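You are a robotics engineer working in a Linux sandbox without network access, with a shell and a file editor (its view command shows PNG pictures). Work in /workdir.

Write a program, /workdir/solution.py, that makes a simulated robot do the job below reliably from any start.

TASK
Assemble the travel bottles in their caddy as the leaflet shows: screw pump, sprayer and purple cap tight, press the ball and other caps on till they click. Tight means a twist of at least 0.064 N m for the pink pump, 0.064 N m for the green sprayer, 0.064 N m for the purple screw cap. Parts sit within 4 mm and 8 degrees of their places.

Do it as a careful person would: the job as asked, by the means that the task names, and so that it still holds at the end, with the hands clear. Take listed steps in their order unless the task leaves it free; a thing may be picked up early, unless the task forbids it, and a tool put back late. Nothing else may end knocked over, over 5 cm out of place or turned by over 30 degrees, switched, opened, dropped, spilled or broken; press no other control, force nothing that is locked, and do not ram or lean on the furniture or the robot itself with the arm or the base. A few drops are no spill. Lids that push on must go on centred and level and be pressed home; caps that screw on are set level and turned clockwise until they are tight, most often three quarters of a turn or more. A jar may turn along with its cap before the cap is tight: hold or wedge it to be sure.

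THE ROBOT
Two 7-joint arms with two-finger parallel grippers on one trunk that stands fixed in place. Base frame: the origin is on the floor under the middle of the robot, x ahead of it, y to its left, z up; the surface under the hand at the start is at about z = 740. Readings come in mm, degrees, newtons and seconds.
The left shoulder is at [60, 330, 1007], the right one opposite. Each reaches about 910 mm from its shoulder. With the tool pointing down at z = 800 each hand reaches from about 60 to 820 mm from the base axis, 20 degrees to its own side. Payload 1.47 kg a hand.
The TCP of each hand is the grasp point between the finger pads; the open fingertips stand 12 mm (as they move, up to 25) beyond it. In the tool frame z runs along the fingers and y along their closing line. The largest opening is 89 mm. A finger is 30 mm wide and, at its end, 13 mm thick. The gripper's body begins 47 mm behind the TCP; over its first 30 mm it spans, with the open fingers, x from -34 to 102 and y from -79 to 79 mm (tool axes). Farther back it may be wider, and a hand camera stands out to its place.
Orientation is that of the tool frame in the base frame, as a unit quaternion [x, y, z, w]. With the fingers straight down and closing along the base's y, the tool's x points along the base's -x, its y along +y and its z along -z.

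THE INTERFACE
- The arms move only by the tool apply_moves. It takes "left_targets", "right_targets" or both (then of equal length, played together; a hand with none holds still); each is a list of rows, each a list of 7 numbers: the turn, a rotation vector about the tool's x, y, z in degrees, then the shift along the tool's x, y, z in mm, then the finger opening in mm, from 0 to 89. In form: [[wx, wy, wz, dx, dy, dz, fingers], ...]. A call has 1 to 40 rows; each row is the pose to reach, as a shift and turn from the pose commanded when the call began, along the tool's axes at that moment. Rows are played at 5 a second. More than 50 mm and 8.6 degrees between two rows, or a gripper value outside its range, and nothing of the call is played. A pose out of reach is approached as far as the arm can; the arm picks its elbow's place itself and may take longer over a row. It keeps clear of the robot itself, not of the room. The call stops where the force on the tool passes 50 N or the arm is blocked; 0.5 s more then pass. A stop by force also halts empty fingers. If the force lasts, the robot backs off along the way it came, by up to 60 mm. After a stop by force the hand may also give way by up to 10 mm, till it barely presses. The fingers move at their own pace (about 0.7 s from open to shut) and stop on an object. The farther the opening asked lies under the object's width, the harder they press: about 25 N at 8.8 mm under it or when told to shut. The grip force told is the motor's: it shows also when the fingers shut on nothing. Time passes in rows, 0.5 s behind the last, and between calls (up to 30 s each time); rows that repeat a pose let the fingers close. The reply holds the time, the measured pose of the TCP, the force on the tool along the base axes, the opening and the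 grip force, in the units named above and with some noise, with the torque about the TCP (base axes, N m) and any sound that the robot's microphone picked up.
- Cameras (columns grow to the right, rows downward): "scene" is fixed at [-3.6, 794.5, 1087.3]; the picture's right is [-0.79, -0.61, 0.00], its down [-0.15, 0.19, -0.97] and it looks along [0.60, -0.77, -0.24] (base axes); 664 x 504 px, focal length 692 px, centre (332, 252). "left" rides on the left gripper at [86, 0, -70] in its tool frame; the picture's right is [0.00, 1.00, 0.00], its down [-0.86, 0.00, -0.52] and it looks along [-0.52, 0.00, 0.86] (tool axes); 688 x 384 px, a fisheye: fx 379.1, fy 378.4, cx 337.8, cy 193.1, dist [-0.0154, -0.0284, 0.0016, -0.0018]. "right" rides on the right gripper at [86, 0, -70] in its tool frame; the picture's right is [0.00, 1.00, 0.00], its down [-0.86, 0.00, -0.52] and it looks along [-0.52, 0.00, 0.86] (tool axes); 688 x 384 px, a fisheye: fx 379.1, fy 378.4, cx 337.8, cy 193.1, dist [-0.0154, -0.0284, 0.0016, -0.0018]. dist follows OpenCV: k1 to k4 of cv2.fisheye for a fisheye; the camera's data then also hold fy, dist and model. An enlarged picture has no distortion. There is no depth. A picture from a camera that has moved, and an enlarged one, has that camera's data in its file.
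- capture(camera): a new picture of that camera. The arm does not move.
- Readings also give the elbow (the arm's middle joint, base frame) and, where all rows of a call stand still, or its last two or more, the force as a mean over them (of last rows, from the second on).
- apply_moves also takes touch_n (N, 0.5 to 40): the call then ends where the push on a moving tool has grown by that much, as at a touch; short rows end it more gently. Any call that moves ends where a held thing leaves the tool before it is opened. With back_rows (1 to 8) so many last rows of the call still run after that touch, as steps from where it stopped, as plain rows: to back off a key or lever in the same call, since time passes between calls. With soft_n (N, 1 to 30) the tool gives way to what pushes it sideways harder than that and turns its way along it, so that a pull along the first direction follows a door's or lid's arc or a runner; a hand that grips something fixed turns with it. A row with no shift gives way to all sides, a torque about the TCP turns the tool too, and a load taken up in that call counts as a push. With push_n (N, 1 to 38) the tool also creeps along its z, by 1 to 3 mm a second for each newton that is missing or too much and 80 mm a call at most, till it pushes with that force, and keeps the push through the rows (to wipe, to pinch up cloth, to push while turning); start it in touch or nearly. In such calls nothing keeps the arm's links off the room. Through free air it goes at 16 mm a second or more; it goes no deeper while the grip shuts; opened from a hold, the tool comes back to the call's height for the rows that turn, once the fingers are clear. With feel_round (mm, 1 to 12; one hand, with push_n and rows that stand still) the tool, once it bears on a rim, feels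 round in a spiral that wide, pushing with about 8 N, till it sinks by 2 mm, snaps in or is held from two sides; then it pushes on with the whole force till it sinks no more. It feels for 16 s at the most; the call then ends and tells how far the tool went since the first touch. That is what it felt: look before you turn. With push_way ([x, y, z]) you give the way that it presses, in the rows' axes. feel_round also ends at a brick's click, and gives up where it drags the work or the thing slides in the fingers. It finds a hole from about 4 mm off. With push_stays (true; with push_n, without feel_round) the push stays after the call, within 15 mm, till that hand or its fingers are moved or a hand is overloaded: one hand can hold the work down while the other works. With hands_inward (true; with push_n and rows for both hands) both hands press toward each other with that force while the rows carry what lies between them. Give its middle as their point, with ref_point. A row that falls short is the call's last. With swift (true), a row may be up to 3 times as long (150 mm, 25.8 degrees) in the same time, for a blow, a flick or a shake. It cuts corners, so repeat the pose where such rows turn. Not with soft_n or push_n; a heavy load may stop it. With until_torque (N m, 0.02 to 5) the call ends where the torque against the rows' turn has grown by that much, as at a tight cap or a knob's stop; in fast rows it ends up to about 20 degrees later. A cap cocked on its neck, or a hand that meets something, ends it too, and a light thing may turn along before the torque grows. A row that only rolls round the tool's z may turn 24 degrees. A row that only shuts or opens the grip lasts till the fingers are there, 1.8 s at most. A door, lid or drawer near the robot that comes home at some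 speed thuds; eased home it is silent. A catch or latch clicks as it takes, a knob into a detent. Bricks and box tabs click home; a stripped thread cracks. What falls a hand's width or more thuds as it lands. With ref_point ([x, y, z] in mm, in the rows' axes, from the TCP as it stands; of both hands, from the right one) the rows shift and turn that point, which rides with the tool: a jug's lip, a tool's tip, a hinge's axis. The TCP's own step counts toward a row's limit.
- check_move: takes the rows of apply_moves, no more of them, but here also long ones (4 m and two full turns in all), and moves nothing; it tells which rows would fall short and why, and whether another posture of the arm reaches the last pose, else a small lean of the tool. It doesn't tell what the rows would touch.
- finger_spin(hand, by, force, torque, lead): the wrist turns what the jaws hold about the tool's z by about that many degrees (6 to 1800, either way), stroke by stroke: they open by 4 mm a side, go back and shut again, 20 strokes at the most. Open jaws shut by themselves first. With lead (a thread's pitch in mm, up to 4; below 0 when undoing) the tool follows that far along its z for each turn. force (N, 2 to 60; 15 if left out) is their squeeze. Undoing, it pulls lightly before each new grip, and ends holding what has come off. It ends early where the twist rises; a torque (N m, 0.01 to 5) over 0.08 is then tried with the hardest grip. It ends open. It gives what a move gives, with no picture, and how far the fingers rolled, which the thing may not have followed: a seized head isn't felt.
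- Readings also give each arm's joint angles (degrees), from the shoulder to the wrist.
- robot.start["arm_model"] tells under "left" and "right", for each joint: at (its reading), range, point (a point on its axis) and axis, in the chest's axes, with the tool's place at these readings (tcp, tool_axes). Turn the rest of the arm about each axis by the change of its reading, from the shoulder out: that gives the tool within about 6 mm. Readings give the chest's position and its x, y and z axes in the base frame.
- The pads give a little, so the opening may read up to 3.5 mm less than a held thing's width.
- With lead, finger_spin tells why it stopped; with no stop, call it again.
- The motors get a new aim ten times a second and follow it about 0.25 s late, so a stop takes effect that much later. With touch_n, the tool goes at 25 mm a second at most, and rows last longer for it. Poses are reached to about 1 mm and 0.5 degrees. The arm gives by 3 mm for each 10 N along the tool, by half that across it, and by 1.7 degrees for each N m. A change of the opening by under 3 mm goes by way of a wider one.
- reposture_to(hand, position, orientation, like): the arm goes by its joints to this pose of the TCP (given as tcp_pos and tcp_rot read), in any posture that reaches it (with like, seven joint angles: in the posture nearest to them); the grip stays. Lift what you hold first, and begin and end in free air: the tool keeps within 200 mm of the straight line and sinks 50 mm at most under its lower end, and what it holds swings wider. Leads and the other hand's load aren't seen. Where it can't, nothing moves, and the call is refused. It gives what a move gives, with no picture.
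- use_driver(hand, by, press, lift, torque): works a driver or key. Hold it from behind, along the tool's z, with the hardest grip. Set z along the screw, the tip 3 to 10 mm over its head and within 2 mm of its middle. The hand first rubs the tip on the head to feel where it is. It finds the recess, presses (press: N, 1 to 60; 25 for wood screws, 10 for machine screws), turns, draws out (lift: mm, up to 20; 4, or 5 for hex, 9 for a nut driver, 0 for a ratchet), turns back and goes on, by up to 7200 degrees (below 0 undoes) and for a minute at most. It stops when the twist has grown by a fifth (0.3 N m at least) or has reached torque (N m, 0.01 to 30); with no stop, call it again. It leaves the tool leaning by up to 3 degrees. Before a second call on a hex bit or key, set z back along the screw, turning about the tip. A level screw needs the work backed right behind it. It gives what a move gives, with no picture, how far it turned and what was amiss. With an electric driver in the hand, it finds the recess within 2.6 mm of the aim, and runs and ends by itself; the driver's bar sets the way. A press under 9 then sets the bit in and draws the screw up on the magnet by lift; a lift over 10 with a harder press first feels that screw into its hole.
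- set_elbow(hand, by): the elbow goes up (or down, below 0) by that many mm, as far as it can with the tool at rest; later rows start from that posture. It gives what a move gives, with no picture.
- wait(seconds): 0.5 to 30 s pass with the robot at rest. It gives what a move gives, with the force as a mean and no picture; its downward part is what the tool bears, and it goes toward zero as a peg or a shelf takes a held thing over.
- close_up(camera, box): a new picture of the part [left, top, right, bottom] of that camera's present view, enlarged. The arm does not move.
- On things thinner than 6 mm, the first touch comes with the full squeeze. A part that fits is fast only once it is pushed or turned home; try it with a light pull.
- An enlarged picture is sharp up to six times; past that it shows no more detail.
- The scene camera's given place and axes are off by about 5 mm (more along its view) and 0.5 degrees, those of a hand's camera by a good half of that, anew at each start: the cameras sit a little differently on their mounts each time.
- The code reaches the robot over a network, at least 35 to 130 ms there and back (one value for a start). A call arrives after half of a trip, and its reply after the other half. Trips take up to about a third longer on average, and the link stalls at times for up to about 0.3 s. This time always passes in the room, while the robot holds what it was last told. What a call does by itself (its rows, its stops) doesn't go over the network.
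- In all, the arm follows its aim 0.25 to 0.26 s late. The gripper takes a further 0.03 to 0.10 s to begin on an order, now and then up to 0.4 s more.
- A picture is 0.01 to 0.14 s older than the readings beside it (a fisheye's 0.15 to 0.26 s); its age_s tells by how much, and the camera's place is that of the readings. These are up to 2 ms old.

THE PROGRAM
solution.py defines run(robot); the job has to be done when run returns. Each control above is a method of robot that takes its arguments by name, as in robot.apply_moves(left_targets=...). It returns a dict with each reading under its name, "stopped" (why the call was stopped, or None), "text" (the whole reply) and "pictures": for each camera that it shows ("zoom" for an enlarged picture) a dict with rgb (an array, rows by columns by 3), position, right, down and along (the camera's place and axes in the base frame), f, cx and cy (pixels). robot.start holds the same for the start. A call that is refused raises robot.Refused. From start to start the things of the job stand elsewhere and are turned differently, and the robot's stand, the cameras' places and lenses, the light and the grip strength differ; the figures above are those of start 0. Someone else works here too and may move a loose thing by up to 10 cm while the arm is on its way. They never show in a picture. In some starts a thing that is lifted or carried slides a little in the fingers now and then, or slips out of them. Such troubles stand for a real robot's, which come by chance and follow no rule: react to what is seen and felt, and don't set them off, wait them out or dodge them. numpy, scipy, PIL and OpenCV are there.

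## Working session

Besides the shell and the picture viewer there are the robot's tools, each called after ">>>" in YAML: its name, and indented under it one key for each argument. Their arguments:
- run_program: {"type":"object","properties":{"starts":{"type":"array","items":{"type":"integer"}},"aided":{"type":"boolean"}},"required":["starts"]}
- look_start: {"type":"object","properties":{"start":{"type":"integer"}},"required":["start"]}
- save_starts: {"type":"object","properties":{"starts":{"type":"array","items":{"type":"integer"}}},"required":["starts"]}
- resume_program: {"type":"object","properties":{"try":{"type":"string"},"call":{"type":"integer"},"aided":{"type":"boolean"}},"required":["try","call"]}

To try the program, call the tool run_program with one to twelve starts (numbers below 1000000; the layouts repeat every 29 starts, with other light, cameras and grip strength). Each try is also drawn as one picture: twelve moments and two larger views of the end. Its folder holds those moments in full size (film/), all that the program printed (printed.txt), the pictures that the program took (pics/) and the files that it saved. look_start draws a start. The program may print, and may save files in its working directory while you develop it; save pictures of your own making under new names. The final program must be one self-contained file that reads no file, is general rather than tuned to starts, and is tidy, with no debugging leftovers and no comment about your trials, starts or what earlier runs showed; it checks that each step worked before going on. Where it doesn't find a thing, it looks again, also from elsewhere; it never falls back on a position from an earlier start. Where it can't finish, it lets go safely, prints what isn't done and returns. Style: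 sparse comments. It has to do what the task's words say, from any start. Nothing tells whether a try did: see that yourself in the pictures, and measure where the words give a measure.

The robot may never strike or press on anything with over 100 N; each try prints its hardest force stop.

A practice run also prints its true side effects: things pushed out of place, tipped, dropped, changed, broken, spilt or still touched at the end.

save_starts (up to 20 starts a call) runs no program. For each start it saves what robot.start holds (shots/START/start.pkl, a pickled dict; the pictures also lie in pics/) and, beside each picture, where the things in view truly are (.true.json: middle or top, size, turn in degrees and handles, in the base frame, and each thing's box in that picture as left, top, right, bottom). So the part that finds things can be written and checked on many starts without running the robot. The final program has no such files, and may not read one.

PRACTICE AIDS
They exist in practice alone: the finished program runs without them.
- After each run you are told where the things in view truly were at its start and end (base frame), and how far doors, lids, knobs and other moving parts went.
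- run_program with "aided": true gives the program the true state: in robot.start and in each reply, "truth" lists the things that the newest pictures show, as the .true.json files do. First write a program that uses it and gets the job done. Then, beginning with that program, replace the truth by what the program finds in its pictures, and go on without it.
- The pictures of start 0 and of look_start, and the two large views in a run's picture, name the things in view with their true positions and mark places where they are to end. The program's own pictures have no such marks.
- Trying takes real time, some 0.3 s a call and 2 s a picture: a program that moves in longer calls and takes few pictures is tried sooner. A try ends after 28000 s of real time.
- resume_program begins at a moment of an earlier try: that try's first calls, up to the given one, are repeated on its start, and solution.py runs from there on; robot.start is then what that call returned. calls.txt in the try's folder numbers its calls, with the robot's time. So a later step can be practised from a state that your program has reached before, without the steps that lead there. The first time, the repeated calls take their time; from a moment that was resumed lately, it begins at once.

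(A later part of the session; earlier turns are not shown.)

```bash
cd /workdir/dev; sed -n 1,340p p7_job.py
```

```text
class Job:
    def __init__(self, robot):
        self.robot, self.reply = robot, robot.start
        self.arms = [Arm(self, 'left'), Arm(self, 'right')]
        self.scene = Scene()
        self.finished, self.setbacks = [], collections.Counter()
        self.current, self.dragged = self.scene.caddy, np.zeros(3)
        self.clicked, self.unsure = False, True

    def call(self, name, **arguments):
        reply = getattr(self.robot, name)(**arguments)
        if 'left_tcp_pos' in reply:
            self.reply = reply
        self.clicked |= 'snap' in reply['text'] or 'click' in reply['text']
        return reply

    # Getting about

    def follow(self, paths):
        """Runs a path for each of the arms at once, in stages; returns why they were cut short, or None."""
        done, count = 0, max(map(len, paths.values()))
        while done < count:
            end = min(done + min(arm.tuck() for arm in paths), count)
            stage = {arm: (path + path[-1:] * count)[max(done - 1, 0):end] for arm, path in paths.items()}
            reply = self.call('apply_moves', **{f'{arm.side}_targets': arm.rows(poses) for arm, poses in stage.items()})
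            cuts = [arm.arrived(poses[-1], reply) for arm, poses in stage.items()]
            if any(cuts):
                return next(filter(None, cuts))
            done = end
        return None

    def together(self, goals):
        self.follow({arm: arm.path([goal]) for arm, goal in zip(self.arms, goals)})

    def parking(self, arm):
        y = min(600.0 * arm.sign, self.scene.wall - 140.0)
        p = np.array([570.0 - 0.45 * abs(y), y, 1060.0])
        return p, attitude(arm.outward(p))

    def park(self, arm):
        if np.linalg.norm(arm.aim_p - self.parking(arm)[0]) > 20:
            self.route(arm, *self.parking(arm))

    def make_room(self, arm):
        self.park(self.arms[arm is self.arms[0]])
        arm.tuck(1190.0)
        if arm.cramped():
            arm.unwind()

    def travel(self, arm, p, R):
        self.make_room(arm)
        self.route(arm, p, R)

    def route(self, arm, p, R):
        path = self.clear_path(arm, p, R)
        if not path:
            arm.unwind()
            path = self.clear_path(arm, p, R)
        if not path:
            raise Trouble(f'the {arm.side} arm finds no clear way')
        cut = self.follow({arm: path})
        if cut:
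            raise Trouble(f'the {arm.side} arm was stopped on its way ({cut})')
        arm.tuck()

    def clear_path(self, arm, p, R):
        """The first way to a pose that is clear; it may be tight only near its ends."""
        scene, points = self.scene, arm.points()
        things, ends = scene.things(), np.array([arm.aim_p, p])
        tight = scene.room(points, ends, np.array([arm.aim_R, R]), things) - 2.0
        ways, refusals = [*self.low_ways(arm, p, R), *self.high_ways(arm, p, R)], 0
        for k, goals in enumerate(ways):
            if refusals > 2 and k < len(ways) - 5:
                continue
            fine_p, fine_R = (np.array(column) for column in zip(*arm.path(goals, 16.0)))
            need = (tight + 0.1 * np.linalg.norm((fine_p[:, None] - ends)[..., :2], axis=-1)).min(1).clip(max=14.0)
            if all((scene.room(points, fine_p[s], fine_R[s], things) >= need[s]).all() for s in (np.s_[2::5], np.s_[:])):
                if arm.can_follow(arm.path(goals)):
                    return arm.path(goals, 28.0 if arm.load else 48.0)
                refusals += 1
        return None

    def high_ways(self, arm, p, R):
        """Up, across and down; far ways lead over all loose things."""
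        ends, axes = np.array([arm.aim_p, p]), np.array([arm.aim_R, R])
        heights = ends[:, 2]
        if np.linalg.norm((p - arm.aim_p)[:2]) > 80:
            heights = np.maximum(heights, self.scene.board.p[2] + 130.0 - (axes[:, 2] @ arm.points().T).min(1))
        for rise, draw in ((0, 0), (40, 0), (40, 80), (100, 40), (160, 140)):
            over = [np.array([*q[:2], max(z, heights.min() + rise)]) for q, z in zip(ends, heights)]
            over = [arm.drawn_in(q, M, draw) if q[2] > end[2] else q for q, M, end in zip(over, axes, ends)]
            goals = [(over[0], arm.aim_R)] * 2 * int(over[0][2] > ends[0, 2]) + [(over[1], R)]
            yield goals + [(over[1], R), (p, R)] * int(over[1][2] > p[2])

    def low_ways(self, arm, p, R):
        """Ways that keep a load low and off the table's edge till it is beside its goal, the safest first."""
        scene, ways = self.scene, []
        if arm.load is None or not arm.grips(arm.load):
            return ways
        depths = (np.array([arm.aim_R[2], R[2]]) @ arm.points().T).min(1)
        for level, aside in itertools.product((22.0, 52.0, 98.0), [np.zeros(3), *80.0 * heading(np.arange(0.0, 360.0, 30.0))]):
            first, second = scene.board.p[2] + level - depths
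            top, via = max(second, p[2]), (p + aside)[:2]
            stops = [np.array(q) for q in ([*via, second], [*via, top], [*p[:2], top], p)]
            goals = [(np.array([*arm.aim_p[:2], first]), arm.aim_R)] * 2 * int(first > arm.aim_p[2] + 3.0)
            goals += [(q, R) for k, q in enumerate(stops) if k == 0 or np.any(q != stops[k - 1]) for _ in range(2)]
            load = np.array([q + M @ arm.load.centre for q, M in arm.path(goals, 28.0)])
            exposed = 1.0 + np.maximum(scene.board.p[0] + 50.0 - load[:, 0], 0) / 60.0
            exposed *= 1 + within(scene.caddy.local(load), (-110, -45, 0), (110, 45, 500))
            ways.append((exposed @ (load[:, 2] - scene.table), goals))
        return [goals for _, goals in sorted(ways, key=lambda way: way[0])]

    # Looking

    def survey_views(self, shift):
        """Pictures of the board and its surroundings from both hands, high above it."""
        views = []
        for x, y, z, yaw, lean in SURVEY:
            goals = []
            for arm in self.arms:
                R = attitude(yaw * arm.sign, [0.0, -lean, 0.0])
                p = self.scene.board.p * [1, 1, 0] + [x + shift, y * arm.sign, z]
                goals.append((arm.drawn_in(p, R), R))
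            self.together(goals)
            views += [arm.look() for arm in self.arms]
        return views

    def first_survey(self, shift):
        self.together([(np.array([300.0 + shift, 170.0 * arm.sign, 1080.0]), attitude(-160.0 * arm.sign)) for arm in self.arms])
        views = [arm.look() for arm in self.arms]
        self.balance(views)
        self.scene.find_board(views)
        views += self.survey_views(shift)
        self.balance(views)
        calibrate(self.arms, views, self.scene.board)
        self.scene.find_furniture(views)
        self.find_all(views)

    def balance(self, views):
        for arm in self.arms:
            arm.cast = colour_cast([view for view in views if view.arm is arm])
        for view in views:
            view.layers.clear()

    def find_all(self, views):
        self.together([self.parking(arm) for arm in self.arms])
        self.scene.find_rack(views)
        self.scene.find_caddy(views)
        self.finished = [part for part in self.finished if part in self.scene.mounted]
        held = [arm.part for arm in self.arms]
        self.scene.find_parts(views, [part for part in self.scene.loose() if part not in held])
        self.unsure = False

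    def survey(self, shift):
        for arm in self.arms:
            self.park(arm)
        self.find_all(self.survey_views(shift))

    def examine(self, arm, thing, points):
        """Two enlarged pictures of a thing from different sides; of a lying cap, one of each end."""
        scene, target = self.scene, points.mean(0)
        outward = arm.outward(target)
        leans = [np.zeros(3), *np.concatenate([lean * heading(outward + np.arange(0.0, 360.0, 45.0)) for lean in (15, 30, 45)])]
        yaws, leans = np.tile(np.arange(-135, 136, 22.5), len(leans)), np.repeat(leans, 13, 0)
        R = attitude(outward + yaws, leans)
        p = target - 130.0 * R[:, :, 2]
        rays = unit(p + R @ LENS - target)
        cost = strain(arm, p, R)
        free = np.flatnonzero(np.isfinite(cost))
        cost[free[scene.room(arm.points(), p[free], R[free], scene.things()) < 15]] = np.inf
        lying, facing = abs(thing.axis[2]) < 0.7, rays @ thing.axis
        by_ends = lying and getattr(thing, 'kind', '') == 'cap'
        for k in np.flatnonzero(np.isfinite(cost)):
            probes = thing.centre + (lattice(6, 6) @ thing.R.T + 14.0 * np.sign(facing[k]) * thing.axis if by_ends
                                     else lattice(8, 8, (6.0,)))
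            cost[k] += 6 * np.any([t.hides(p[k] + R[k] @ LENS, probes) for t in scene.things(thing)], 0).mean()
        sight = cross(rays, thing.axis) if lying else rays
        pairs = abs(yaws[:, None] - yaws) / 200 + np.maximum(35 - angle(sight[:, None], sight), 0) / 4
        if by_ends:
            cost += 8.0 * np.maximum(0.78 - abs(facing), 0)
            pairs = np.where(facing[:, None] * facing < 0, 0.0, 3.0 + pairs)
        views, last = [], None
        for _ in range(6):
            total = cost + (pairs[last] if views else (pairs + cost).min(1) + abs(yaws - arm.wrist_now()) / 200)
            k = total.argmin()
            if len(views) == 2 or np.isinf(total[k]):
                break
            try:
                self.travel(arm, p[k], R[k])
                views, last = views + [arm.look(points)], k
            except Trouble:
                cost[alike(R, R[k], 25.0)] = np.inf
        if not views:
            raise Trouble(f'no good view of the {thing.name}')
        return views

    # Planning

    def taking(self, arm, part, holds, *without):
        lift = 105.0 if part.kind == 'pump' and part.axis[2] > 0.7 else 55.0
        stances = Stances(self.scene, arm, part, holds, self.scene.things(part, *without), lift)
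        for R in part.tried:
            stances.shun(R, 2.0)
        return stances

    def seating(self, arm, part, holds):
        return Stances(self.scene, arm, self.scene.seat(part), holds, self.scene.things(part), self.scene.headroom(part))

    def plan(self, part, limit=COMFORT, confirm=True):
        """The best way to bring a part to its seat with one hold."""
        holds = Holds.of(part)
        chains = [[self.taking(arm, part, holds), self.seating(arm, part, holds)] for arm in self.arms]
        return cheapest(holds, chains, limit, confirm)

    def best_shelf(self, part, held, holds, firsts, onward):
        """The best place to put a part down at, and the plan for it.

        held: the part as it is gripped. firsts: the stances that come before, for each arm that may do it.
        onward: whether it has to go on to its seat from there."""
        scene, things, own = self.scene, self.scene.things(part), Holds.of(part)
        seats = [self.seating(arm, part, own) for arm in self.arms]
        limit, best = 5 * COMFORT, None
        for place in scene.shelves(part, self.arms):
            rest = 0.0
            if onward:
                rest = cheapest(own, [[Stances(scene, s.arm, place, own, things, 55.0), s] for s in seats], COMFORT, False)
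                rest = rest[0] if rest else np.inf
            if rest < limit:
                chains = [[*firsts[arm], Stances(scene, arm, held.at(place.p, place.R), holds, things, 40.0)] for arm in firsts]
                found = cheapest(holds, chains, limit - rest, False)
                if found:
                    limit, best = rest + found[0], (place, found[2])
        return best

    # Taking and putting

    def close_on(self, arm, part, p, R):
        """From over a part, with open fingers: down, and shut."""
        if arm.steer(p, R, touch_n=4.0) and np.linalg.norm(arm.pose()[0] - p) > 2.0:
            raise Trouble(f'something is in the way to the {part.name}')
        arm.trim(p, 0.9)
        arm.grip(0.0)
        if not arm.grips(part):
            raise Trouble(f'the fingers missed the {part.name}')

    def take(self, part, found):
        _, hold, (stances, *_) = found
        arm, (p, R, back) = stances.arm, stances.pose(hold)
        before = stances.part.at(part.p, part.R)
        part.tried.append(R)
        arm.opening = before.spread
        self.travel(arm, p + back, R)
        self.scene.check_loose([arm.look(part.point(part.corners))], part)
        change = turn(swing(before.axis, part.axis))
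        p, R = part.centre + change @ (p - before.centre), change @ R
        arm.steer(p + 0.5 * back, R)
        self.close_on(arm, before, p, R)
        place = part.at(part.p, part.R)
        arm.hold(before.at(part.p, part.R))
        arm.part, part.p, part.handled = part, None, True
        arm.go(arm.aim_p + 6.0 * unit(back))
        if arm.play(self.way_out(arm, back - 30.0 * unit(back)), touch_n=2.5) and arm.grips(before):
            arm.steer(p, touch_n=3.0)
            self.release(arm, place)
            raise Trouble(f'the {part.name} is caught')
        arm.check_grip()
        part.tried, part.missed = [], []
        return arm

    def way_out(self, arm, back):
        """Lifts what has been gripped: straight, or first sideways where something hangs over it."""
        ways = []
        for side in [np.zeros(3), *40.0 * heading(np.arange(0.0, 360.0, 45.0))]:
            goals = arm.aim_p + [np.zeros(3), side, side + back]
            p = np.concatenate([np.linspace(a, b, 24) for a, b in zip(goals, goals[1:])])
            room = self.scene.room(arm.points(), p, np.tile(arm.aim_R, (len(p), 1, 1)), self.scene.things(), 4.0)
            ways.append((3.0 * min(room.min(), 1.5) + room[24:].mean() - 2.0 * side.any(), goals[2 - side.any():]))
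        return arm.path([(p, arm.aim_R) for p in max(ways, key=lambda way: way[0])[1]], 20.0)

    def check_load(self, arm, view):
        """Measures how the part lies in the hand; a large shift is taken to be a slide along the fingers."""
        before, kept, slid, axes = arm.held(), arm.held(), arm.held(), view.R
        score = fit(kept, [view], (2, 1.5, 1), 0.3, (0.2, 0.5, 0.2), axes=axes)
        slid.p = sweep(before, [view], [before.R], np.arange(-4.0, 16.0)[:, None] * axes[:, 2], 1.5).p
        if fit(slid, [view], (3, 2, 1.5), (0.2, 0.3, 1.0), (0.2, 2.0, 0.2), axes=axes) > max(1.3 * score, 0.4):
            arm.hold(slid)
        elif score > 0.3:
            arm.hold(kept)

    def bring(self, arm, place, lift, *points):
        """Brings the held part over a place; returns a picture of the part and the points."""
        holds = Holds.present(arm)
        stances = Stances(self.scene, arm, arm.load.at(place.p, place.R), holds, self.scene.things(), lift)
        if not cheapest(holds, [[stances]]):
            raise Trouble(f'the {place.name} cannot be put in place as it is held')
        p, R, back = stances.pose(0)
        self.travel(arm, p + back, R)
        view = arm.look(np.concatenate([arm.held().point(place.corners), *points]))
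        self.check_load(arm, view)
        return view

    def insert(self, arm, seat):
        """Lowers the held part onto its seat; where it lands on the rim, it tries again close by."""
        part, (p, R) = arm.part, arm.pose()
        R = turn(swing(arm.held().axis, UP)) @ R
        seated = seat.p - R @ arm.load.p
        entry = seated + (part.entry - part.rest + 3.5) * UP
        over = np.array([*seated[:2], p[2]])
        arm.steer(over, R)
        arm.trim(over, 1.0)
        if arm.steer(entry, touch_n=3.0):
            if arm.pose()[0][2] > entry[2] + 4.0 or not arm.grips(part):
                raise Trouble(f'the {part.name} met something on its way down')
            entry[2] += 3.0
            arm.go(arm.aim_p + 4.0 * UP)
        for offset in [np.zeros(3), *1.8 * heading(np.arange(0.0, 720.0, 144.0)), *3.5 * heading(np.arange(0.0, 1080.0, 108.0))]:
            arm.trim(entry + offset, 0.5)
            arm.push(4.0, 8 + entry[2] - seated[2])
            height = arm.pose()[0][2] - seated[2]
            if not arm.grips(part) or height < part.home - part.rest - 5.0:
                break
            if height < 3.0 + 2.0 * (part.kind == 'bottle'):
                return
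            arm.go(arm.aim_p + (entry[2] - arm.pose()[0][2]) * UP)
        raise Trouble(f'the {part.name} did not go in')

    def release(self, arm, placed):
        part = arm.part
        arm.grip(arm.load.spread)
        part.p, part.R = placed.p, placed.R
        arm.part = arm.load = None
        arm.go(arm.aim_p + 50.0 * UP, step=25.0)

    def mouth(self, part):
        return self.scene.foot(part.cup) + lattice(22, 22, (part.entry - 24.0, part.entry))

    def put_on(self, part, found):
        """Has a close look at the part's seat, then fetches the part and sets it on."""
```

```bash
cd /workdir/dev; sed -n 341,700p p7_job.py; cat devwrap.py
```

```text
        scene, arm = self.scene, found[2][0].arm
        views = self.examine(arm, scene.seat(part), self.mouth(part))
        scene.check_caddy(views, part.cup)
        self.take(part, found)
        view = self.bring(arm, scene.seat(part), scene.headroom(part), self.mouth(part))
        arm.check_grip()
        view.cover([arm.load.point(solid.corners) for solid in part.body])
        if likeness(joined([scene.caddy, *scene.mounted]), [view], scene.furniture(), 2.5) < 0.15:
            raise Trouble('the caddy has moved')
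        scene.check_caddy([*views, view], part.cup)
        self.clicked = False
        self.insert(arm, scene.seat(part))
        if part.kind != 'bottle' and not part.screws and not self.clicked:
            arm.push(PRESS, 12)
        self.release(arm, scene.seat(part))
        scene.mounted.append(part)
        part.engaged = self.clicked and part.kind != 'bottle' and not part.screws
        if part.kind == 'bottle' or part.engaged:
            scene.check_mounted([arm.look(self.surroundings(part))], part)
            self.finished.append(part)

    def put_down(self, arm, place):
        """Sets the held part down on the board."""
        arm.part.shelved.append(place.centre)
        self.bring(arm, place, 25.0 if arm.grips(arm.load) else 55.0)
        lowest = arm.held().point(place.corners)[:, 2].min() - self.scene.board.p[2]
        rest = arm.pose()[0] - lowest * UP
        arm.steer(rest + 4.0 * UP, touch_n=3.0)
        arm.push(2.5, 14)
        if arm.pose()[0][2] > rest[2] + 20.0 and arm.grips(arm.load):
            raise Trouble(f'something is in the way of the {place.name}')
        self.release(arm, arm.held())

    def shelve(self, arm):
        for onward in (True, False):
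            found = self.best_shelf(arm.part, arm.load, Holds.present(arm), {arm: []}, onward)
            if found:
                return self.put_down(arm, found[0])
        raise Trouble(f'no place to put the {arm.part.name} down')

    def relay(self, part, onward):
        """Moves a part to a handier place on the board, if there is a way."""
        for limit, held in itertools.product(COMFORT * np.array([0.6, 1.0, 1.5, 3.0]), part.variants()):
            holds = Holds.of(held)
            firsts = {arm: [self.taking(arm, held, holds)] for arm in self.arms}
            while cheapest(holds, list(firsts.values()), limit):
                place, chain = self.best_shelf(part, held, holds, firsts, onward) or (None, None)
                if not place:
                    break
                found = cheapest(holds, [chain], limit + COMFORT)
                if found:
                    self.put_down(self.take(part, found), place)
                    return True
                del firsts[chain[0].arm]
        return False

    def study(self, part, arm=None):
        arm = arm or min(self.arms, key=lambda a: np.linalg.norm(part.p - a.shoulder))
        self.scene.check_loose(self.examine(arm, part, part.point(part.corners)), part)

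    def free(self, part):
        """Moves a neighbour that keeps the fingers from a part."""
        holds = Holds.of(part)

        def takeable(*without):
            return cheapest(holds, [[self.taking(arm, part, holds, *without)] for arm in self.arms], COMFORT, False)

        near = [p for p in self.scene.loose() if p is not part and p.p is not None and p.kind != 'ball']
        near.sort(key=lambda p: np.linalg.norm(p.centre - part.centre))
        for other in [] if takeable() else near[:3]:
            if takeable(other):
                self.study(other)
                if self.relay(other, False):
                    return True
        return False

    def fetch(self, todo):
        """Takes up one of the parts, or makes that easier."""
        scene = self.scene
        seen = [part for part in todo if part.p is not None]
        if not seen:
            raise Trouble(f'the {todo[0].name} is not in sight')
        seen.sort(key=lambda p: self.setbacks[p] + abs(p.axis[2]).round() / 2)
        plans = ((part, self.plan(part, confirm=False)) for part in seen)
        part, found = next((pair for pair in plans if pair[1]), (seen[0], None))
        self.current = part
        self.study(part, found and found[2][0].arm)
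        if scene.sits(part, scene.foot(part.cup)):
            part.R = np.eye(3)
            scene.mounted.append(part)
            return
        found = self.plan(part)
        if not found and (self.relay(part, True) or self.free(part)):
            self.setbacks[part] += 0.5
            return
        found = found or self.plan(part, np.inf)
        if not found:
            raise Trouble(f'no way to bring the {part.name} to its place')
        self.put_on(part, found)

    # The caddy

    def shortfall(self, p, R):
        """For places of the caddy: by how much its cups are too near the board's edge or too far for the arms."""
        cups = p[:, None] + np.array(list(CUPS.values()))[:, None] * R[:, None, :, 0]
        spare = np.max([ARM_REACH - arm.stretch(cups + 150.0 * UP, DOWN_TOOL) for arm in self.arms], 0)
        return (np.maximum(12 - self.scene.inset(cups), 0) + np.maximum(14 - spare, 0)).max(1)

    def steady_caddy(self):
        """Slides the caddy a little, so that it cannot tip over the board's edge when pressed, and is in reach."""
        scene, caddy = self.scene, self.scene.caddy
        shifts = lattice(36, 4)
        shifts = shifts[np.linalg.norm(self.dragged + shifts + CREEP, axis=1) < 41]
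        shifts, turns = (np.array(c) for c in zip(*itertools.product(shifts, range(-24, 25, 4))))
        now = self.shortfall(caddy.p[None], caddy.R[None])[0]
        cost = self.shortfall(caddy.p + shifts, yawed(turns) @ caddy.R) + np.hypot(*shifts.T[:2]) / 12 + abs(turns) / 10
        steps, rim = np.linspace(0, 1, 6), shell((-92, 92), (-28, 28), (8, 8.1), 8)
        others = scene.things(caddy, *scene.mounted)
        for k in [k for k in np.argsort(cost)[:2000] if cost[k] < now - 3]:
            places = [caddy.at(caddy.p + t * shifts[k], yawed(t * turns[k]) @ caddy.R) for t in steps]
            room = scene.room(rim, *(np.array(c) for c in zip(*[(c.p, c.R) for c in places])), others)
            if room.min() > min(room[0], 6.0) - 0.5 and self.drag(places):
                return True
        return False

    def drag(self, places):
        """Pinches a cup and draws the caddy through the places, if the hand has room."""
        scene, caddy, options = self.scene, self.scene.caddy, []
        for arm, x, flip in [(arm, x, flip) for arm in self.arms for x in CUPS.values() for flip in (0.0, 180.0)]:
            grip = np.array([x, 0.0, 18.0 + fingertip(42.0)])
            p, R = np.array([c.point(grip) for c in places]), attitude([bearing(c.R[:, 0]) + flip for c in places])
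            if scene.room(hand_points(caddy.spread), p, R, scene.things(caddy)).min() > 2.5:
                options.append((strain(arm, p + 50.0 * UP, R).max() + abs(x) / 100, arm, grip, p, R))
        cost, arm, grip, p, R = min(options, key=lambda option: option[0], default=[np.inf] * 5)
        if np.isinf(cost):
            return False
        arm.opening = caddy.spread
        self.travel(arm, p[0] + 70.0 * UP, R[0])
        scene.check_caddy([arm.look(caddy.point(caddy.corners))])
        self.close_on(arm, caddy, caddy.point(grip), R[0])
        yaw = bearing(arm.pose()[1][:, 0])
        arm.play([(q - p[0] + arm.aim_p + UP, M) for q, M in zip(p, R)], touch_n=12.0)
        turned = yawed(bearing(arm.pose()[1][:, 0]) - yaw) @ caddy.R
        shift = (arm.pose()[0] - turned @ grip - caddy.p) * [1, 1, 0]
        self.dragged += shift
        scene.shift_caddy(caddy.p + shift, turned)
        arm.grip(caddy.spread)
        arm.go(arm.aim_p + 70.0 * UP, step=25.0)
        scene.check_caddy([arm.look(caddy.point(caddy.corners))])
        return True

    # Fastening

    def top_grip(self, part):
        """Where the tool, pointing down, holds a part that has been put on."""
        return part.p + (max(part.grip[1] - 18.0, 2.5) + fingertip(2 * part.radius)) * UP

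    def surroundings(self, part):
        return self.scene.foot(part.cup) + lattice(20, 20, (20.0, 110.0))

    def free_turn(self, arm, part, p, opening):
        """The widest clockwise sweep of the wrist over a part: its first bearing and its size."""
        yaws = arm.outward(p) + np.arange(135.0, -136.0, -22.5)
        room = self.scene.room(hand_points(opening), np.tile(p - 6.0 * UP, (len(yaws), 1)), attitude(yaws),
                               self.scene.things(*self.scene.stack(part.cup)))
        labels, count = ndimage.label(room > 3.0)
        if not count:
            raise Trouble(f'no room over the {part.name}')
        free = yaws[labels == np.bincount(labels[labels > 0]).argmax()]
        size = min(np.ptp(free), 225.0)
        return free.mean() + size / 2, size

    def handiest(self, p):
        return min(self.arms, key=lambda arm: arm.stretch(p, DOWN_TOOL))

    def fasten(self, part):
        self.current, arm = part, self.handiest(part.p)
        arm.opening = part.spread
        if part.screws or not part.engaged:
            self.scene.check_mounted(self.examine(arm, part, self.surroundings(part)), part)
        if part.screws:
            self.screw(arm, part)
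        elif part.kind != 'bottle' and not part.engaged:
            self.press(arm, part)
        self.finished.append(part)

    def press(self, arm, part):
        """Presses a part home with the shut fingertips."""
        top = part.p + (part.corners[:, 2].max() + 3.0 + fingertip(0.0)) * UP
        yaw, size = self.free_turn(arm, part, top, 10)
        arm.opening, self.clicked = 0.0, False
        self.travel(arm, top + 25.0 * UP, attitude(yaw - size / 2))
        arm.steer(top + 2.0 * UP, touch_n=3.0)
        arm.push(4.0, 10)
        arm.push(8.0 if part.kind == 'ball' else PRESS + 6.0, 12)
        arm.go(arm.aim_p + 45.0 * UP, step=25.0)
        arm.grip(part.spread)
        part.engaged |= self.clicked
        height = self.scene.check_mounted([arm.look(self.surroundings(part))], part)
        if not part.engaged and height > part.home + 1.5:
            raise Trouble(f'the {part.name} did not click')

    def stroke(self, arm, part, degrees, step):
        """Turns clockwise under pressure; returns how far, and whether the twist stopped it."""
        arm.push(SCREW_PUSH, 5)
        p, R = arm.pose()
        cut = arm.play(arm.rolled(degrees, step), push_n=SCREW_PUSH, until_torque=TIGHT)
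        turned = (bearing(R[:, 0]) - bearing(arm.pose()[1][:, 0]) + 20.0) % 360.0 - 20.0
        sunk = np.clip(p[2] - arm.pose()[0][2], 0.0, abs(turned) / 90.0)
        part.p, part.engaged = part.p - sunk * UP, part.engaged or sunk > 0.8
        return turned, bool(cut) and 'torque' in cut

    def screw(self, arm, part):
        """Screws a part on till the twist stops a quick stroke and then a slow one."""
        yaw, size = self.free_turn(arm, part, self.top_grip(part), part.spread)
        self.travel(arm, self.top_grip(part) + 45.0 * UP, attitude(yaw))
        stopped = tight = False
        for _ in range(10):
            self.close_on(arm, part, self.top_grip(part), attitude(yaw))
            axle, used = arm.pose()[0], 0.0
            while used < size - 30.0 and not tight:
                turned, cut = self.stroke(arm, part, *((30.0, 3.0) if stopped else (size - used, 15.0)))
                used, stopped, tight = used + max(turned, 5.0), cut, cut and stopped
            self.let_go(arm, part, axle)
            views = [arm.look(self.surroundings(part))]
            arm.go(R=attitude(yaw - (size if used < size / 2 else 0.0) / 2))
            self.scene.check_caddy([*views, arm.look(self.surroundings(part))], part.cup, [part])
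            if tight and part.p[2] > self.scene.foot(part.cup)[2] + part.home + 3.5:
                self.back_off(arm, part, yaw - size, size)
                raise Trouble(f'the {part.name} has jammed')
            if tight:
                arm.go(arm.aim_p + 20.0 * UP)
                return
            arm.go(R=attitude(yaw))
        raise Trouble(f'the {part.name} does not get tight')

    def back_off(self, arm, part, yaw, degrees):
        """Undoes a part that has jammed short of home, so that it can sit level again."""
        arm.go(R=attitude(yaw))
        self.close_on(arm, part, self.top_grip(part), attitude(yaw))
        arm.push(SCREW_PUSH, 5)
        arm.play(arm.rolled(-degrees, 15.0), push_n=SCREW_PUSH)
        self.let_go(arm, part, self.top_grip(part))

    def let_go(self, arm, part, axle):
        arm.steer(np.array([*axle[:2], arm.pose()[0][2] + 1.0]))
        arm.grip(part.spread)
        arm.go(arm.aim_p + 30.0 * UP, step=15.0)

    # The whole job

    def withdraw(self):
        """After a setback: the hands let go of what they do not carry, and rise."""
        for arm in self.arms:
            if arm.part and not arm.grips(arm.load) and arm.reading('width') < 2.5:
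                arm.part = arm.load = None
            if not arm.part and arm.opening < arm.reading('width') + 1.0:
                arm.grip(min(max(arm.reading('width') + 10.0, 25.0), 89.0))
            if arm.aim_p[2] < 950.0:
                arm.go(arm.drawn_in(arm.aim_p + 70.0 * UP, arm.aim_R), step=25.0)

    def advance(self, todo):
        """Does the next thing towards having the parts of a step fast."""
        carrier = next((arm for arm in self.arms if arm.part), None)
        resting = [part for part in todo if part in self.scene.mounted]
        if carrier:
            self.shelve(carrier)
        elif self.unsure:
            survey = self.first_survey if self.scene.rack.p is None else self.survey
            survey((0.0, -50.0, 50.0)[int(sum(self.setbacks.values())) % 3])
        elif resting:
            self.fasten(resting[0])
        else:
            self.fetch(todo)

    def inspect(self):
        """A last look at the top of each bottle."""
        scene = self.scene
        points = scene.caddy.point(shell((-80, 80), (-20, 20), (0, 110), 200))
        views = self.examine(self.handiest(scene.caddy.p), scene.caddy, points + 40.0 * UP)
        for cup in CUPS:
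            self.current = part = scene.stack(cup)[-1]
            self.finished.remove(part)
            if scene.check_mounted(views, part) > part.home + 3.0:
                raise Trouble(f'the {part.name} is not home')
            self.finished.append(part)

    def work(self):
        while max(self.setbacks.values(), default=0) < PATIENCE:
            steps = [[part for part in step if part not in self.finished] for step in self.scene.steps]
            try:
                if not any(steps):
                    return self.inspect()
                if self.current is self.scene.caddy and not self.unsure and self.steady_caddy():
                    self.steady_caddy()
                self.advance(next(filter(None, steps)))
            except (Trouble, self.robot.Refused) as trouble:
                print(f'Setback: {trouble}.')
                self.setbacks[self.current] += 1
                self.unsure = True
                self.withdraw()

    def leave(self):
        self.withdraw()
        for arm in self.arms if self.scene.rack.p is not None else ():
            if arm.part:
                self.shelve(arm)
            self.park(arm)


def run(robot):
    job = Job(robot)
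    for task in (job.work, job.leave):
        try:
            task()
        except (Trouble, robot.Refused) as trouble:
            print(f'Stopped: {trouble}.')
    missing = [part.name for part in job.scene.parts if part not in job.finished]
    print(f'Not done: {", ".join(missing)}.' if missing else 'All parts are in place and fast.')


# ======== development only ========
import pickle as _pk, time as _t, traceback as _tb, json as _js
np.set_printoptions(precision=1, suppress=True, linewidth=200)
_L = open('log.txt', 'w', buffering=1); _S = dict(depth=0, n=0, truth={}, views=[], quiet=0)
_TN = {'pink bottle': 'pink travel bottle', 'green bottle': 'green travel bottle', 'purple bottle': 'purple travel bottle', 'roller ball': 'white roller ball', 'green cap': 'green bottle cap', 'pink cap': 'pink bottle cap', 'caddy': 'white bottle caddy', 'rack': 'wooden pump rack', 'board': 'blue felt board'}
def LOG(*a): print(' ' * _S['depth'] + ' '.join(str(x) for x in a), file=_L)
def _short(x):
    if isinstance(x, Thing): return x.name
    if isinstance(x, Arm): return x.side
    if isinstance(x, (float, np.floating)): return '%.2f' % x
    if isinstance(x, np.ndarray): return str(x) if x.shape == (3,) else ('yaw%.0f/lean%.0f' % (yaw_and_lean(x)[0], angle(x[:, 2], -UP)) if x.shape == (3, 3) else '')
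    if isinstance(x, (list, tuple)): return '(' + ','.join(_short(v) for v in x[:4]) + ')'
    if isinstance(x, Stances): return x.arm.side
    if isinstance(x, View): return 'v%d' % x.n
    return str(x)[:60] if isinstance(x, (int, str, bool, np.integer, np.bool_)) or x is None else ''
def _trace(cls, names):
    for name in names:
        if not hasattr(cls, name): continue
        def wrap_(f, name=name):
            def g(self, *a, **k):
                LOG('>', name, *[_short(x) for x in a]); _S['depth'] += 1; t = _t.process_time()
                if name in ('find_parts', 'find_furniture', 'find_board', 'find_rack_'): _S['quiet'] += 1
                try:
                    r = f(self, *a, **k)
                    if r is not None or _t.process_time() - t > 1: LOG('=', name, _short(r), 'cpu %.1f' % (_t.process_time() - t))
                    return r
                except Trouble as e:
                    if not getattr(e, 'told', 0): e.told = 1; LOG('!! TROUBLE', e); print('TROUBLE', _S['n'], e)
                    raise
                finally:
                    _S['depth'] -= 1
                    if name in ('find_parts', 'find_furniture', 'find_board', 'find_rack_'): _S['quiet'] -= 1
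                    if name == 'find_parts':
                        for q in self.things(): LOG('   found', q.name, _where(q))
            return g
        setattr(cls, name, wrap_(getattr(cls, name)))
_trace(Job, [n for n in vars(Job) if not n.startswith('_') and n not in 'call follow clear_path low_ways high_ways mouth together parking park travel make_room taking seating shortfall handiest top_grip surroundings balance work advance'.split()])
_trace(Scene, 'find_parts find_furniture find_board find_caddy check_caddy check_mounted check_loose'.split())
def _where(q):
    s = 'p%s tilt %.1f az %.0f' % (q.p, angle(q.axis, UP), bearing(q.axis) if angle(q.axis, UP) > 3 else bearing(q.R[:, 0]))
    t = _S['truth'].get(_TN.get(q.name, q.name))
    if t and (isinstance(q, Part) or q.name in ('caddy', 'rack') or 'bottle' in q.name):
        z = {'caddy': 14, 'rack': 32, 'roller ball': 10.5}.get(q.name, 38 if 'bottle' in q.name else (q.corners[:, 2].min() + q.corners[:, 2].max()) / 2)
        s += ' ERR%s truetilt %s' % (q.point([0, 0, z]) - t['centre'], t['tilt'])
    return s
_fit = fit
def fit(thing, views, *a, **k):
    c = thing.centre; r = _fit(thing, views, *a, **k)
    if not _S['quiet']:
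        LOG('fit', thing.name, [v.n for v in views], 'like %.2f' % r, 'moved', thing.centre - c, _where(thing))
        others = k.get('others', a[3] if len(a) > 3 else ())
        for v in views:
            if v.dist is None: v.marks.append(v.project(thing.outline(v, others)[0]).astype(np.float16))
    return r
_vi = View.__init__
def _view(self, arm, picture):
    _vi(self, arm, picture); self.n = _S['n']; self.marks = []
    _S['views'].append(dict(n=self.n, side=arm.side, pose=arm.pose(), width=arm.reading('width'), marks=self.marks, truth=dict(_S['truth']),
                            pic={k: v for k, v in picture.items() if k != 'rgb'}))
View.__init__ = _view
class _Robot:
    def __init__(s, robot):
        s.robot, s.start, s.Refused = robot, robot.start, robot.Refused
    def __getattr__(s, name):
        def f(**k):
            _S['n'] += 1
            try: r = getattr(s.robot, name)(**k)
            except s.Refused as e: LOG('#%d' % _S['n'], name, 'REFUSED', e); raise
            for t in r.get('truth') or []: _S['truth'][t['name']] = t
            extra = [l[:260] for l in r['text'].split('\n') if l and not l.startswith(('left_', 'right_', 'chest', 'time', 'left joints', 'right joints'))]
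            sides = [h for h in ('left', 'right') if h + '_targets' in k]
            opts = {a: v for a, v in k.items() if 'targets' not in a and a != 'push_way'}
            if name == 'check_move':
                if 'fall short' in r['text']: LOG('#%d' % _S['n'], 'check', extra)
            elif sides:
                h = sides[0]
                LOG('#%d' % _S['n'], h[0], len(k[h + '_targets']), opts or '', 't%.0f' % r['time'], np.array(r[h + '_tcp_pos']), 'F', np.array(r[h + '_contact_force']), 'Tz', r[h + '_ft_torque'][2],
                    'w', r[h + '_width'], 'g', r[h + '_gripper_force'], 'j', np.array(r[h + '_joint angles']).round().astype(int), extra or '')
            elif name == 'reposture_to': LOG('#%d' % _S['n'], 'REPOSTURE', k['hand'], 't%.0f' % r['time'], np.array(r[k['hand'] + '_tcp_pos']), np.array(r[k['hand'] + '_joint angles']).round().astype(int), r[k['hand'] + '_elbow'], extra)
            elif name == 'set_elbow': LOG('#%d' % _S['n'], 'ELBOW', k['hand'], r[k['hand'] + '_elbow'], np.array(r[k['hand'] + '_joint angles']).round().astype(int), [e for e in extra if 'out of reach' not in e])
            elif name not in ('wait', 'capture', 'close_up') or 'heard' in r['text']: LOG('#%d' % _S['n'], name, opts, extra)
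            return r
        return f
_run = run
_ji = Job.__init__
def _job(self, robot): _ji(self, robot); _S['job'] = self
Job.__init__ = _job
def run(robot):
    t = _t.time()
    try: _run(_Robot(robot))
    except Exception: LOG(_tb.format_exc()); print(_tb.format_exc()[-600:])
    j = _S['job']
    _pk.dump(dict(views=_S['views'], mounts={a.side: (a.mount, a.cast) for a in j.arms}, things={t.name: (t.p, t.R) for t in [j.scene.board, *j.scene.things()]}), open('meta.pkl', 'wb'))
    print('finished', len(j.finished), 'calls', _S['n'], 'sim', j.reply.get('time'), 'cpu %.0f' % _t.process_time())
```

```bash
cd /workdir/dev; ls /workdir/runs | tail -30; grep -n "TROUBLE\|REPOSTURE" /workdir/runs/031_start242/log.txt | cut -c1-220
```

```text
027_start219
027_start220
028_start222
028_start223
028_start226
028_start230
029_start215
029_start223
029_start226
029_start230
030_start232
030_start233
030_start234
030_start244
030_start249
030_start252
030_start255
030_start259
031_start235
031_start236
031_start237
031_start238
031_start239
031_start240
031_start241
031_start242
031_start243
031_start245
031_start246
031_start247
74:    #57 REPOSTURE right t78 [ 429.8 -129.7 1039. ] [-78  28 120 116 -24  79  21] [127.4, -432.8, 1278.5] []
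80:    !! TROUBLE the right arm finds no clear way
87:    #68 REPOSTURE right t81 [ 429.3 -129.6 1040.2] [-78  28 120 116 -24  80  21] [128.0, -431.1, 1279.8] []
93:    !! TROUBLE the right arm finds no clear way
100:    #79 REPOSTURE right t82 [ 429.4 -129.7 1040.1] [-78  28 120 116 -24  80  21] [128.0, -431.1, 1279.8] []
106:    !! TROUBLE the right arm finds no clear way
121:   #97 REPOSTURE right t96 [ 429.8 -130.  1039.5] [-79  27 120 116 -24  79  20] [124.9, -430.2, 1280.4] []
130:   #104 REPOSTURE right t106 [ 430.2 -130.1 1039.5] [-79  27 120 116 -23  79  20] [125.3, -430.7, 1280.3] []
544:     #387 REPOSTURE left t467 [ 430.3  130.6 1039.8] [-79  28 120 116 -24  79  21] [129.7, 431.4, 1277.8] []
630:  #447 REPOSTURE left t544 [ 429.3  129.6 1039.6] [-79  28 120 116 -24  80  21] [127.1, 431.2, 1280.8] []
731:   !! TROUBLE the roller ball is not where it was
813:   !! TROUBLE the roller ball has slipped
890:    !! TROUBLE the fingers missed the roller ball
1294:  #915 REPOSTURE left t1145 [ 430.5  129.9 1040.6] [-79  27 120 116 -24  80  20] [126.2, 430.1, 1278.7] []
1309:   #928 REPOSTURE left t1156 [ 430.2  129.8 1040.1] [-79  27 120 116 -24  79  20] [126.3, 428.7, 1280.2] []
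1326:   #940 REPOSTURE left t1173 [ 430.1  130.  1040.8] [-78  28 120 116 -25  80  22] [130.9, 433.7, 1277.4] []
```

```bash
cd /workdir/dev; cat ins.py; cat show.py; cat crops.py; cat ok.py
```

```text
import re,glob,sys,collections,numpy as np
np.set_printoptions(precision=1,suppress=True)
res=collections.defaultdict(list)
for d in sorted(sum((glob.glob(f'/workdir/runs/{r}_start*') for r in sys.argv[2:]),[])):
    L=open(d+'/log.txt').read().split('\n')
    for i,l in enumerate(L):
        m=re.match(r'( *)> insert (\w+) (.*?) *$',l)
        if not m: continue
        n=0; j=i+1
        while j<len(L) and L[j].startswith(m[1]+' '): n+="'push_n': 4" in L[j]; j+=1
        err=lambda s:np.array(re.search(r'ERR\[(.*?)\]',s)[1].split(),float)
        prev=[x for x in L[max(i-12,0):i] if 'ERR' in x]
        held=[x for x in prev if 'fit '+m[3] in x]
        if not held: continue
        res[m[3]].append((d.split('start')[1],n,err(held[0])[:2]-err(prev[-1])[:2],err(held[0]),err(prev[-1])))
for k,v in res.items():
    print(k,collections.Counter(x[1] for x in v).most_common(),'rms',np.sqrt(np.mean([x[2]**2 for x in v],0)))
    if sys.argv[1] in k:
        for x in v: print('   ',*x)
import sys,pickle,glob,cv2,numpy as np
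sys.path.insert(0,'/workdir/dev'); from cat import cat
def rundir(r): return sorted(glob.glob(f'/workdir/runs/*{r}' if 'start' in r else f'/workdir/runs/*_start{r}'))[-1]
def meta(d):
    m=pickle.load(open(d+'/meta.pkl','rb')); files=sorted((f for f in glob.glob(d+'/pics/*.png') if 'scene' not in f),key=lambda f:(int(f.split('/')[-1].split('_')[0]),f))
    assert len(files)==len(m['views']),(len(files),len(m['views']))
    for v,f in zip(m['views'],files): v['file']=f
    return m
if __name__=='__main__':
    ims=[]; d=None
    for a in sys.argv[3:]:
        if a.startswith('s'): d=rundir(a[1:] if 'start' not in a else a[1:]); M={v['n']:v for v in meta(d)['views']}; continue
        n=int(a); im=cv2.imread(M[n]['file']); s=int(sys.argv[2])/max(im.shape[:2]); im=cv2.resize(im,None,fx=s,fy=s,interpolation=cv2.INTER_AREA if s<1 else cv2.INTER_CUBIC)
        marks=M[n]['marks']
        for k,m in enumerate(marks):
            for u in m.astype(float): cv2.circle(im,tuple((((u+.5)*s-.5)*16).astype(int).tolist()),14,[(0,0,255),(0,255,255),(255,255,0),(0,255,0)][(len(marks)-1-k)%4],-1,cv2.LINE_AA,4)
        cv2.putText(im,a,(4,16),0,.6,(255,255,255),2); ims.append(im)
    cat('/workdir/dev/v.png',ims,int(sys.argv[1]),1)
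exec(open('/workdir/dev/ex.py').read())
import show
class A0:
    def __init__(s,side,m): s.side=side; s.mount,s.cast=m; s.cur=None
    def pose(s): return s.cur['pose']
    def reading(s,n): return s.cur['width']
def load_run(r):
    m=show.meta(show.rundir(r)); arms={s:A0(s,m['mounts'][s]) for s in('left','right')}; V=[]
    for d in m['views']:
        a=arms[d['side']]; a.cur=d; pic=dict(d['pic']); pic['rgb']=cv2.imread(d['file'])[...,::-1].copy(); v=View(a,pic); v.n=d['n']; v.truth=d['truth']; V.append(v)
    sc=Scene()
    for t in [sc.board,sc.leaflet,sc.basket,sc.shirt,sc.rack,sc.caddy,*sc.parts]:
        if t.name in m['things']: t.p,t.R=m['things'][t.name]
    return sc,V
if __name__=='__main__':
    ims=[]
    for a in sys.argv[1:]:
        r,name=a.split(':'); sc,V=load_run(r); name=name.replace('_',' '); c=np.array(truth(int(r.split('start')[-1]))[TN.get(name,name)]['centre'])
        vs=sorted([v for v in V[2:] if v.clear(c[None])[0]],key=lambda v:v.pixel_size(c))[:4]
        for v in vs: ims.append(draw(v,[t for t in sc.things() if t.name in(name,'leaflet','shirt','basket')],3,crop=(c,90),size=340))
        ims+=[ims[-1]*0]*(4-len(vs))
    cat('/workdir/dev/v.png',ims,4,1)
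import sys,glob,re
for d in sorted(glob.glob(f'/workdir/runs/{sys.argv[1]}_start*')):
    print(d.split('/')[-1], '|'.join(l[:110] for l in open(d+'/printed.txt').read().split('\n') if l and not l.startswith('Setback')))
```

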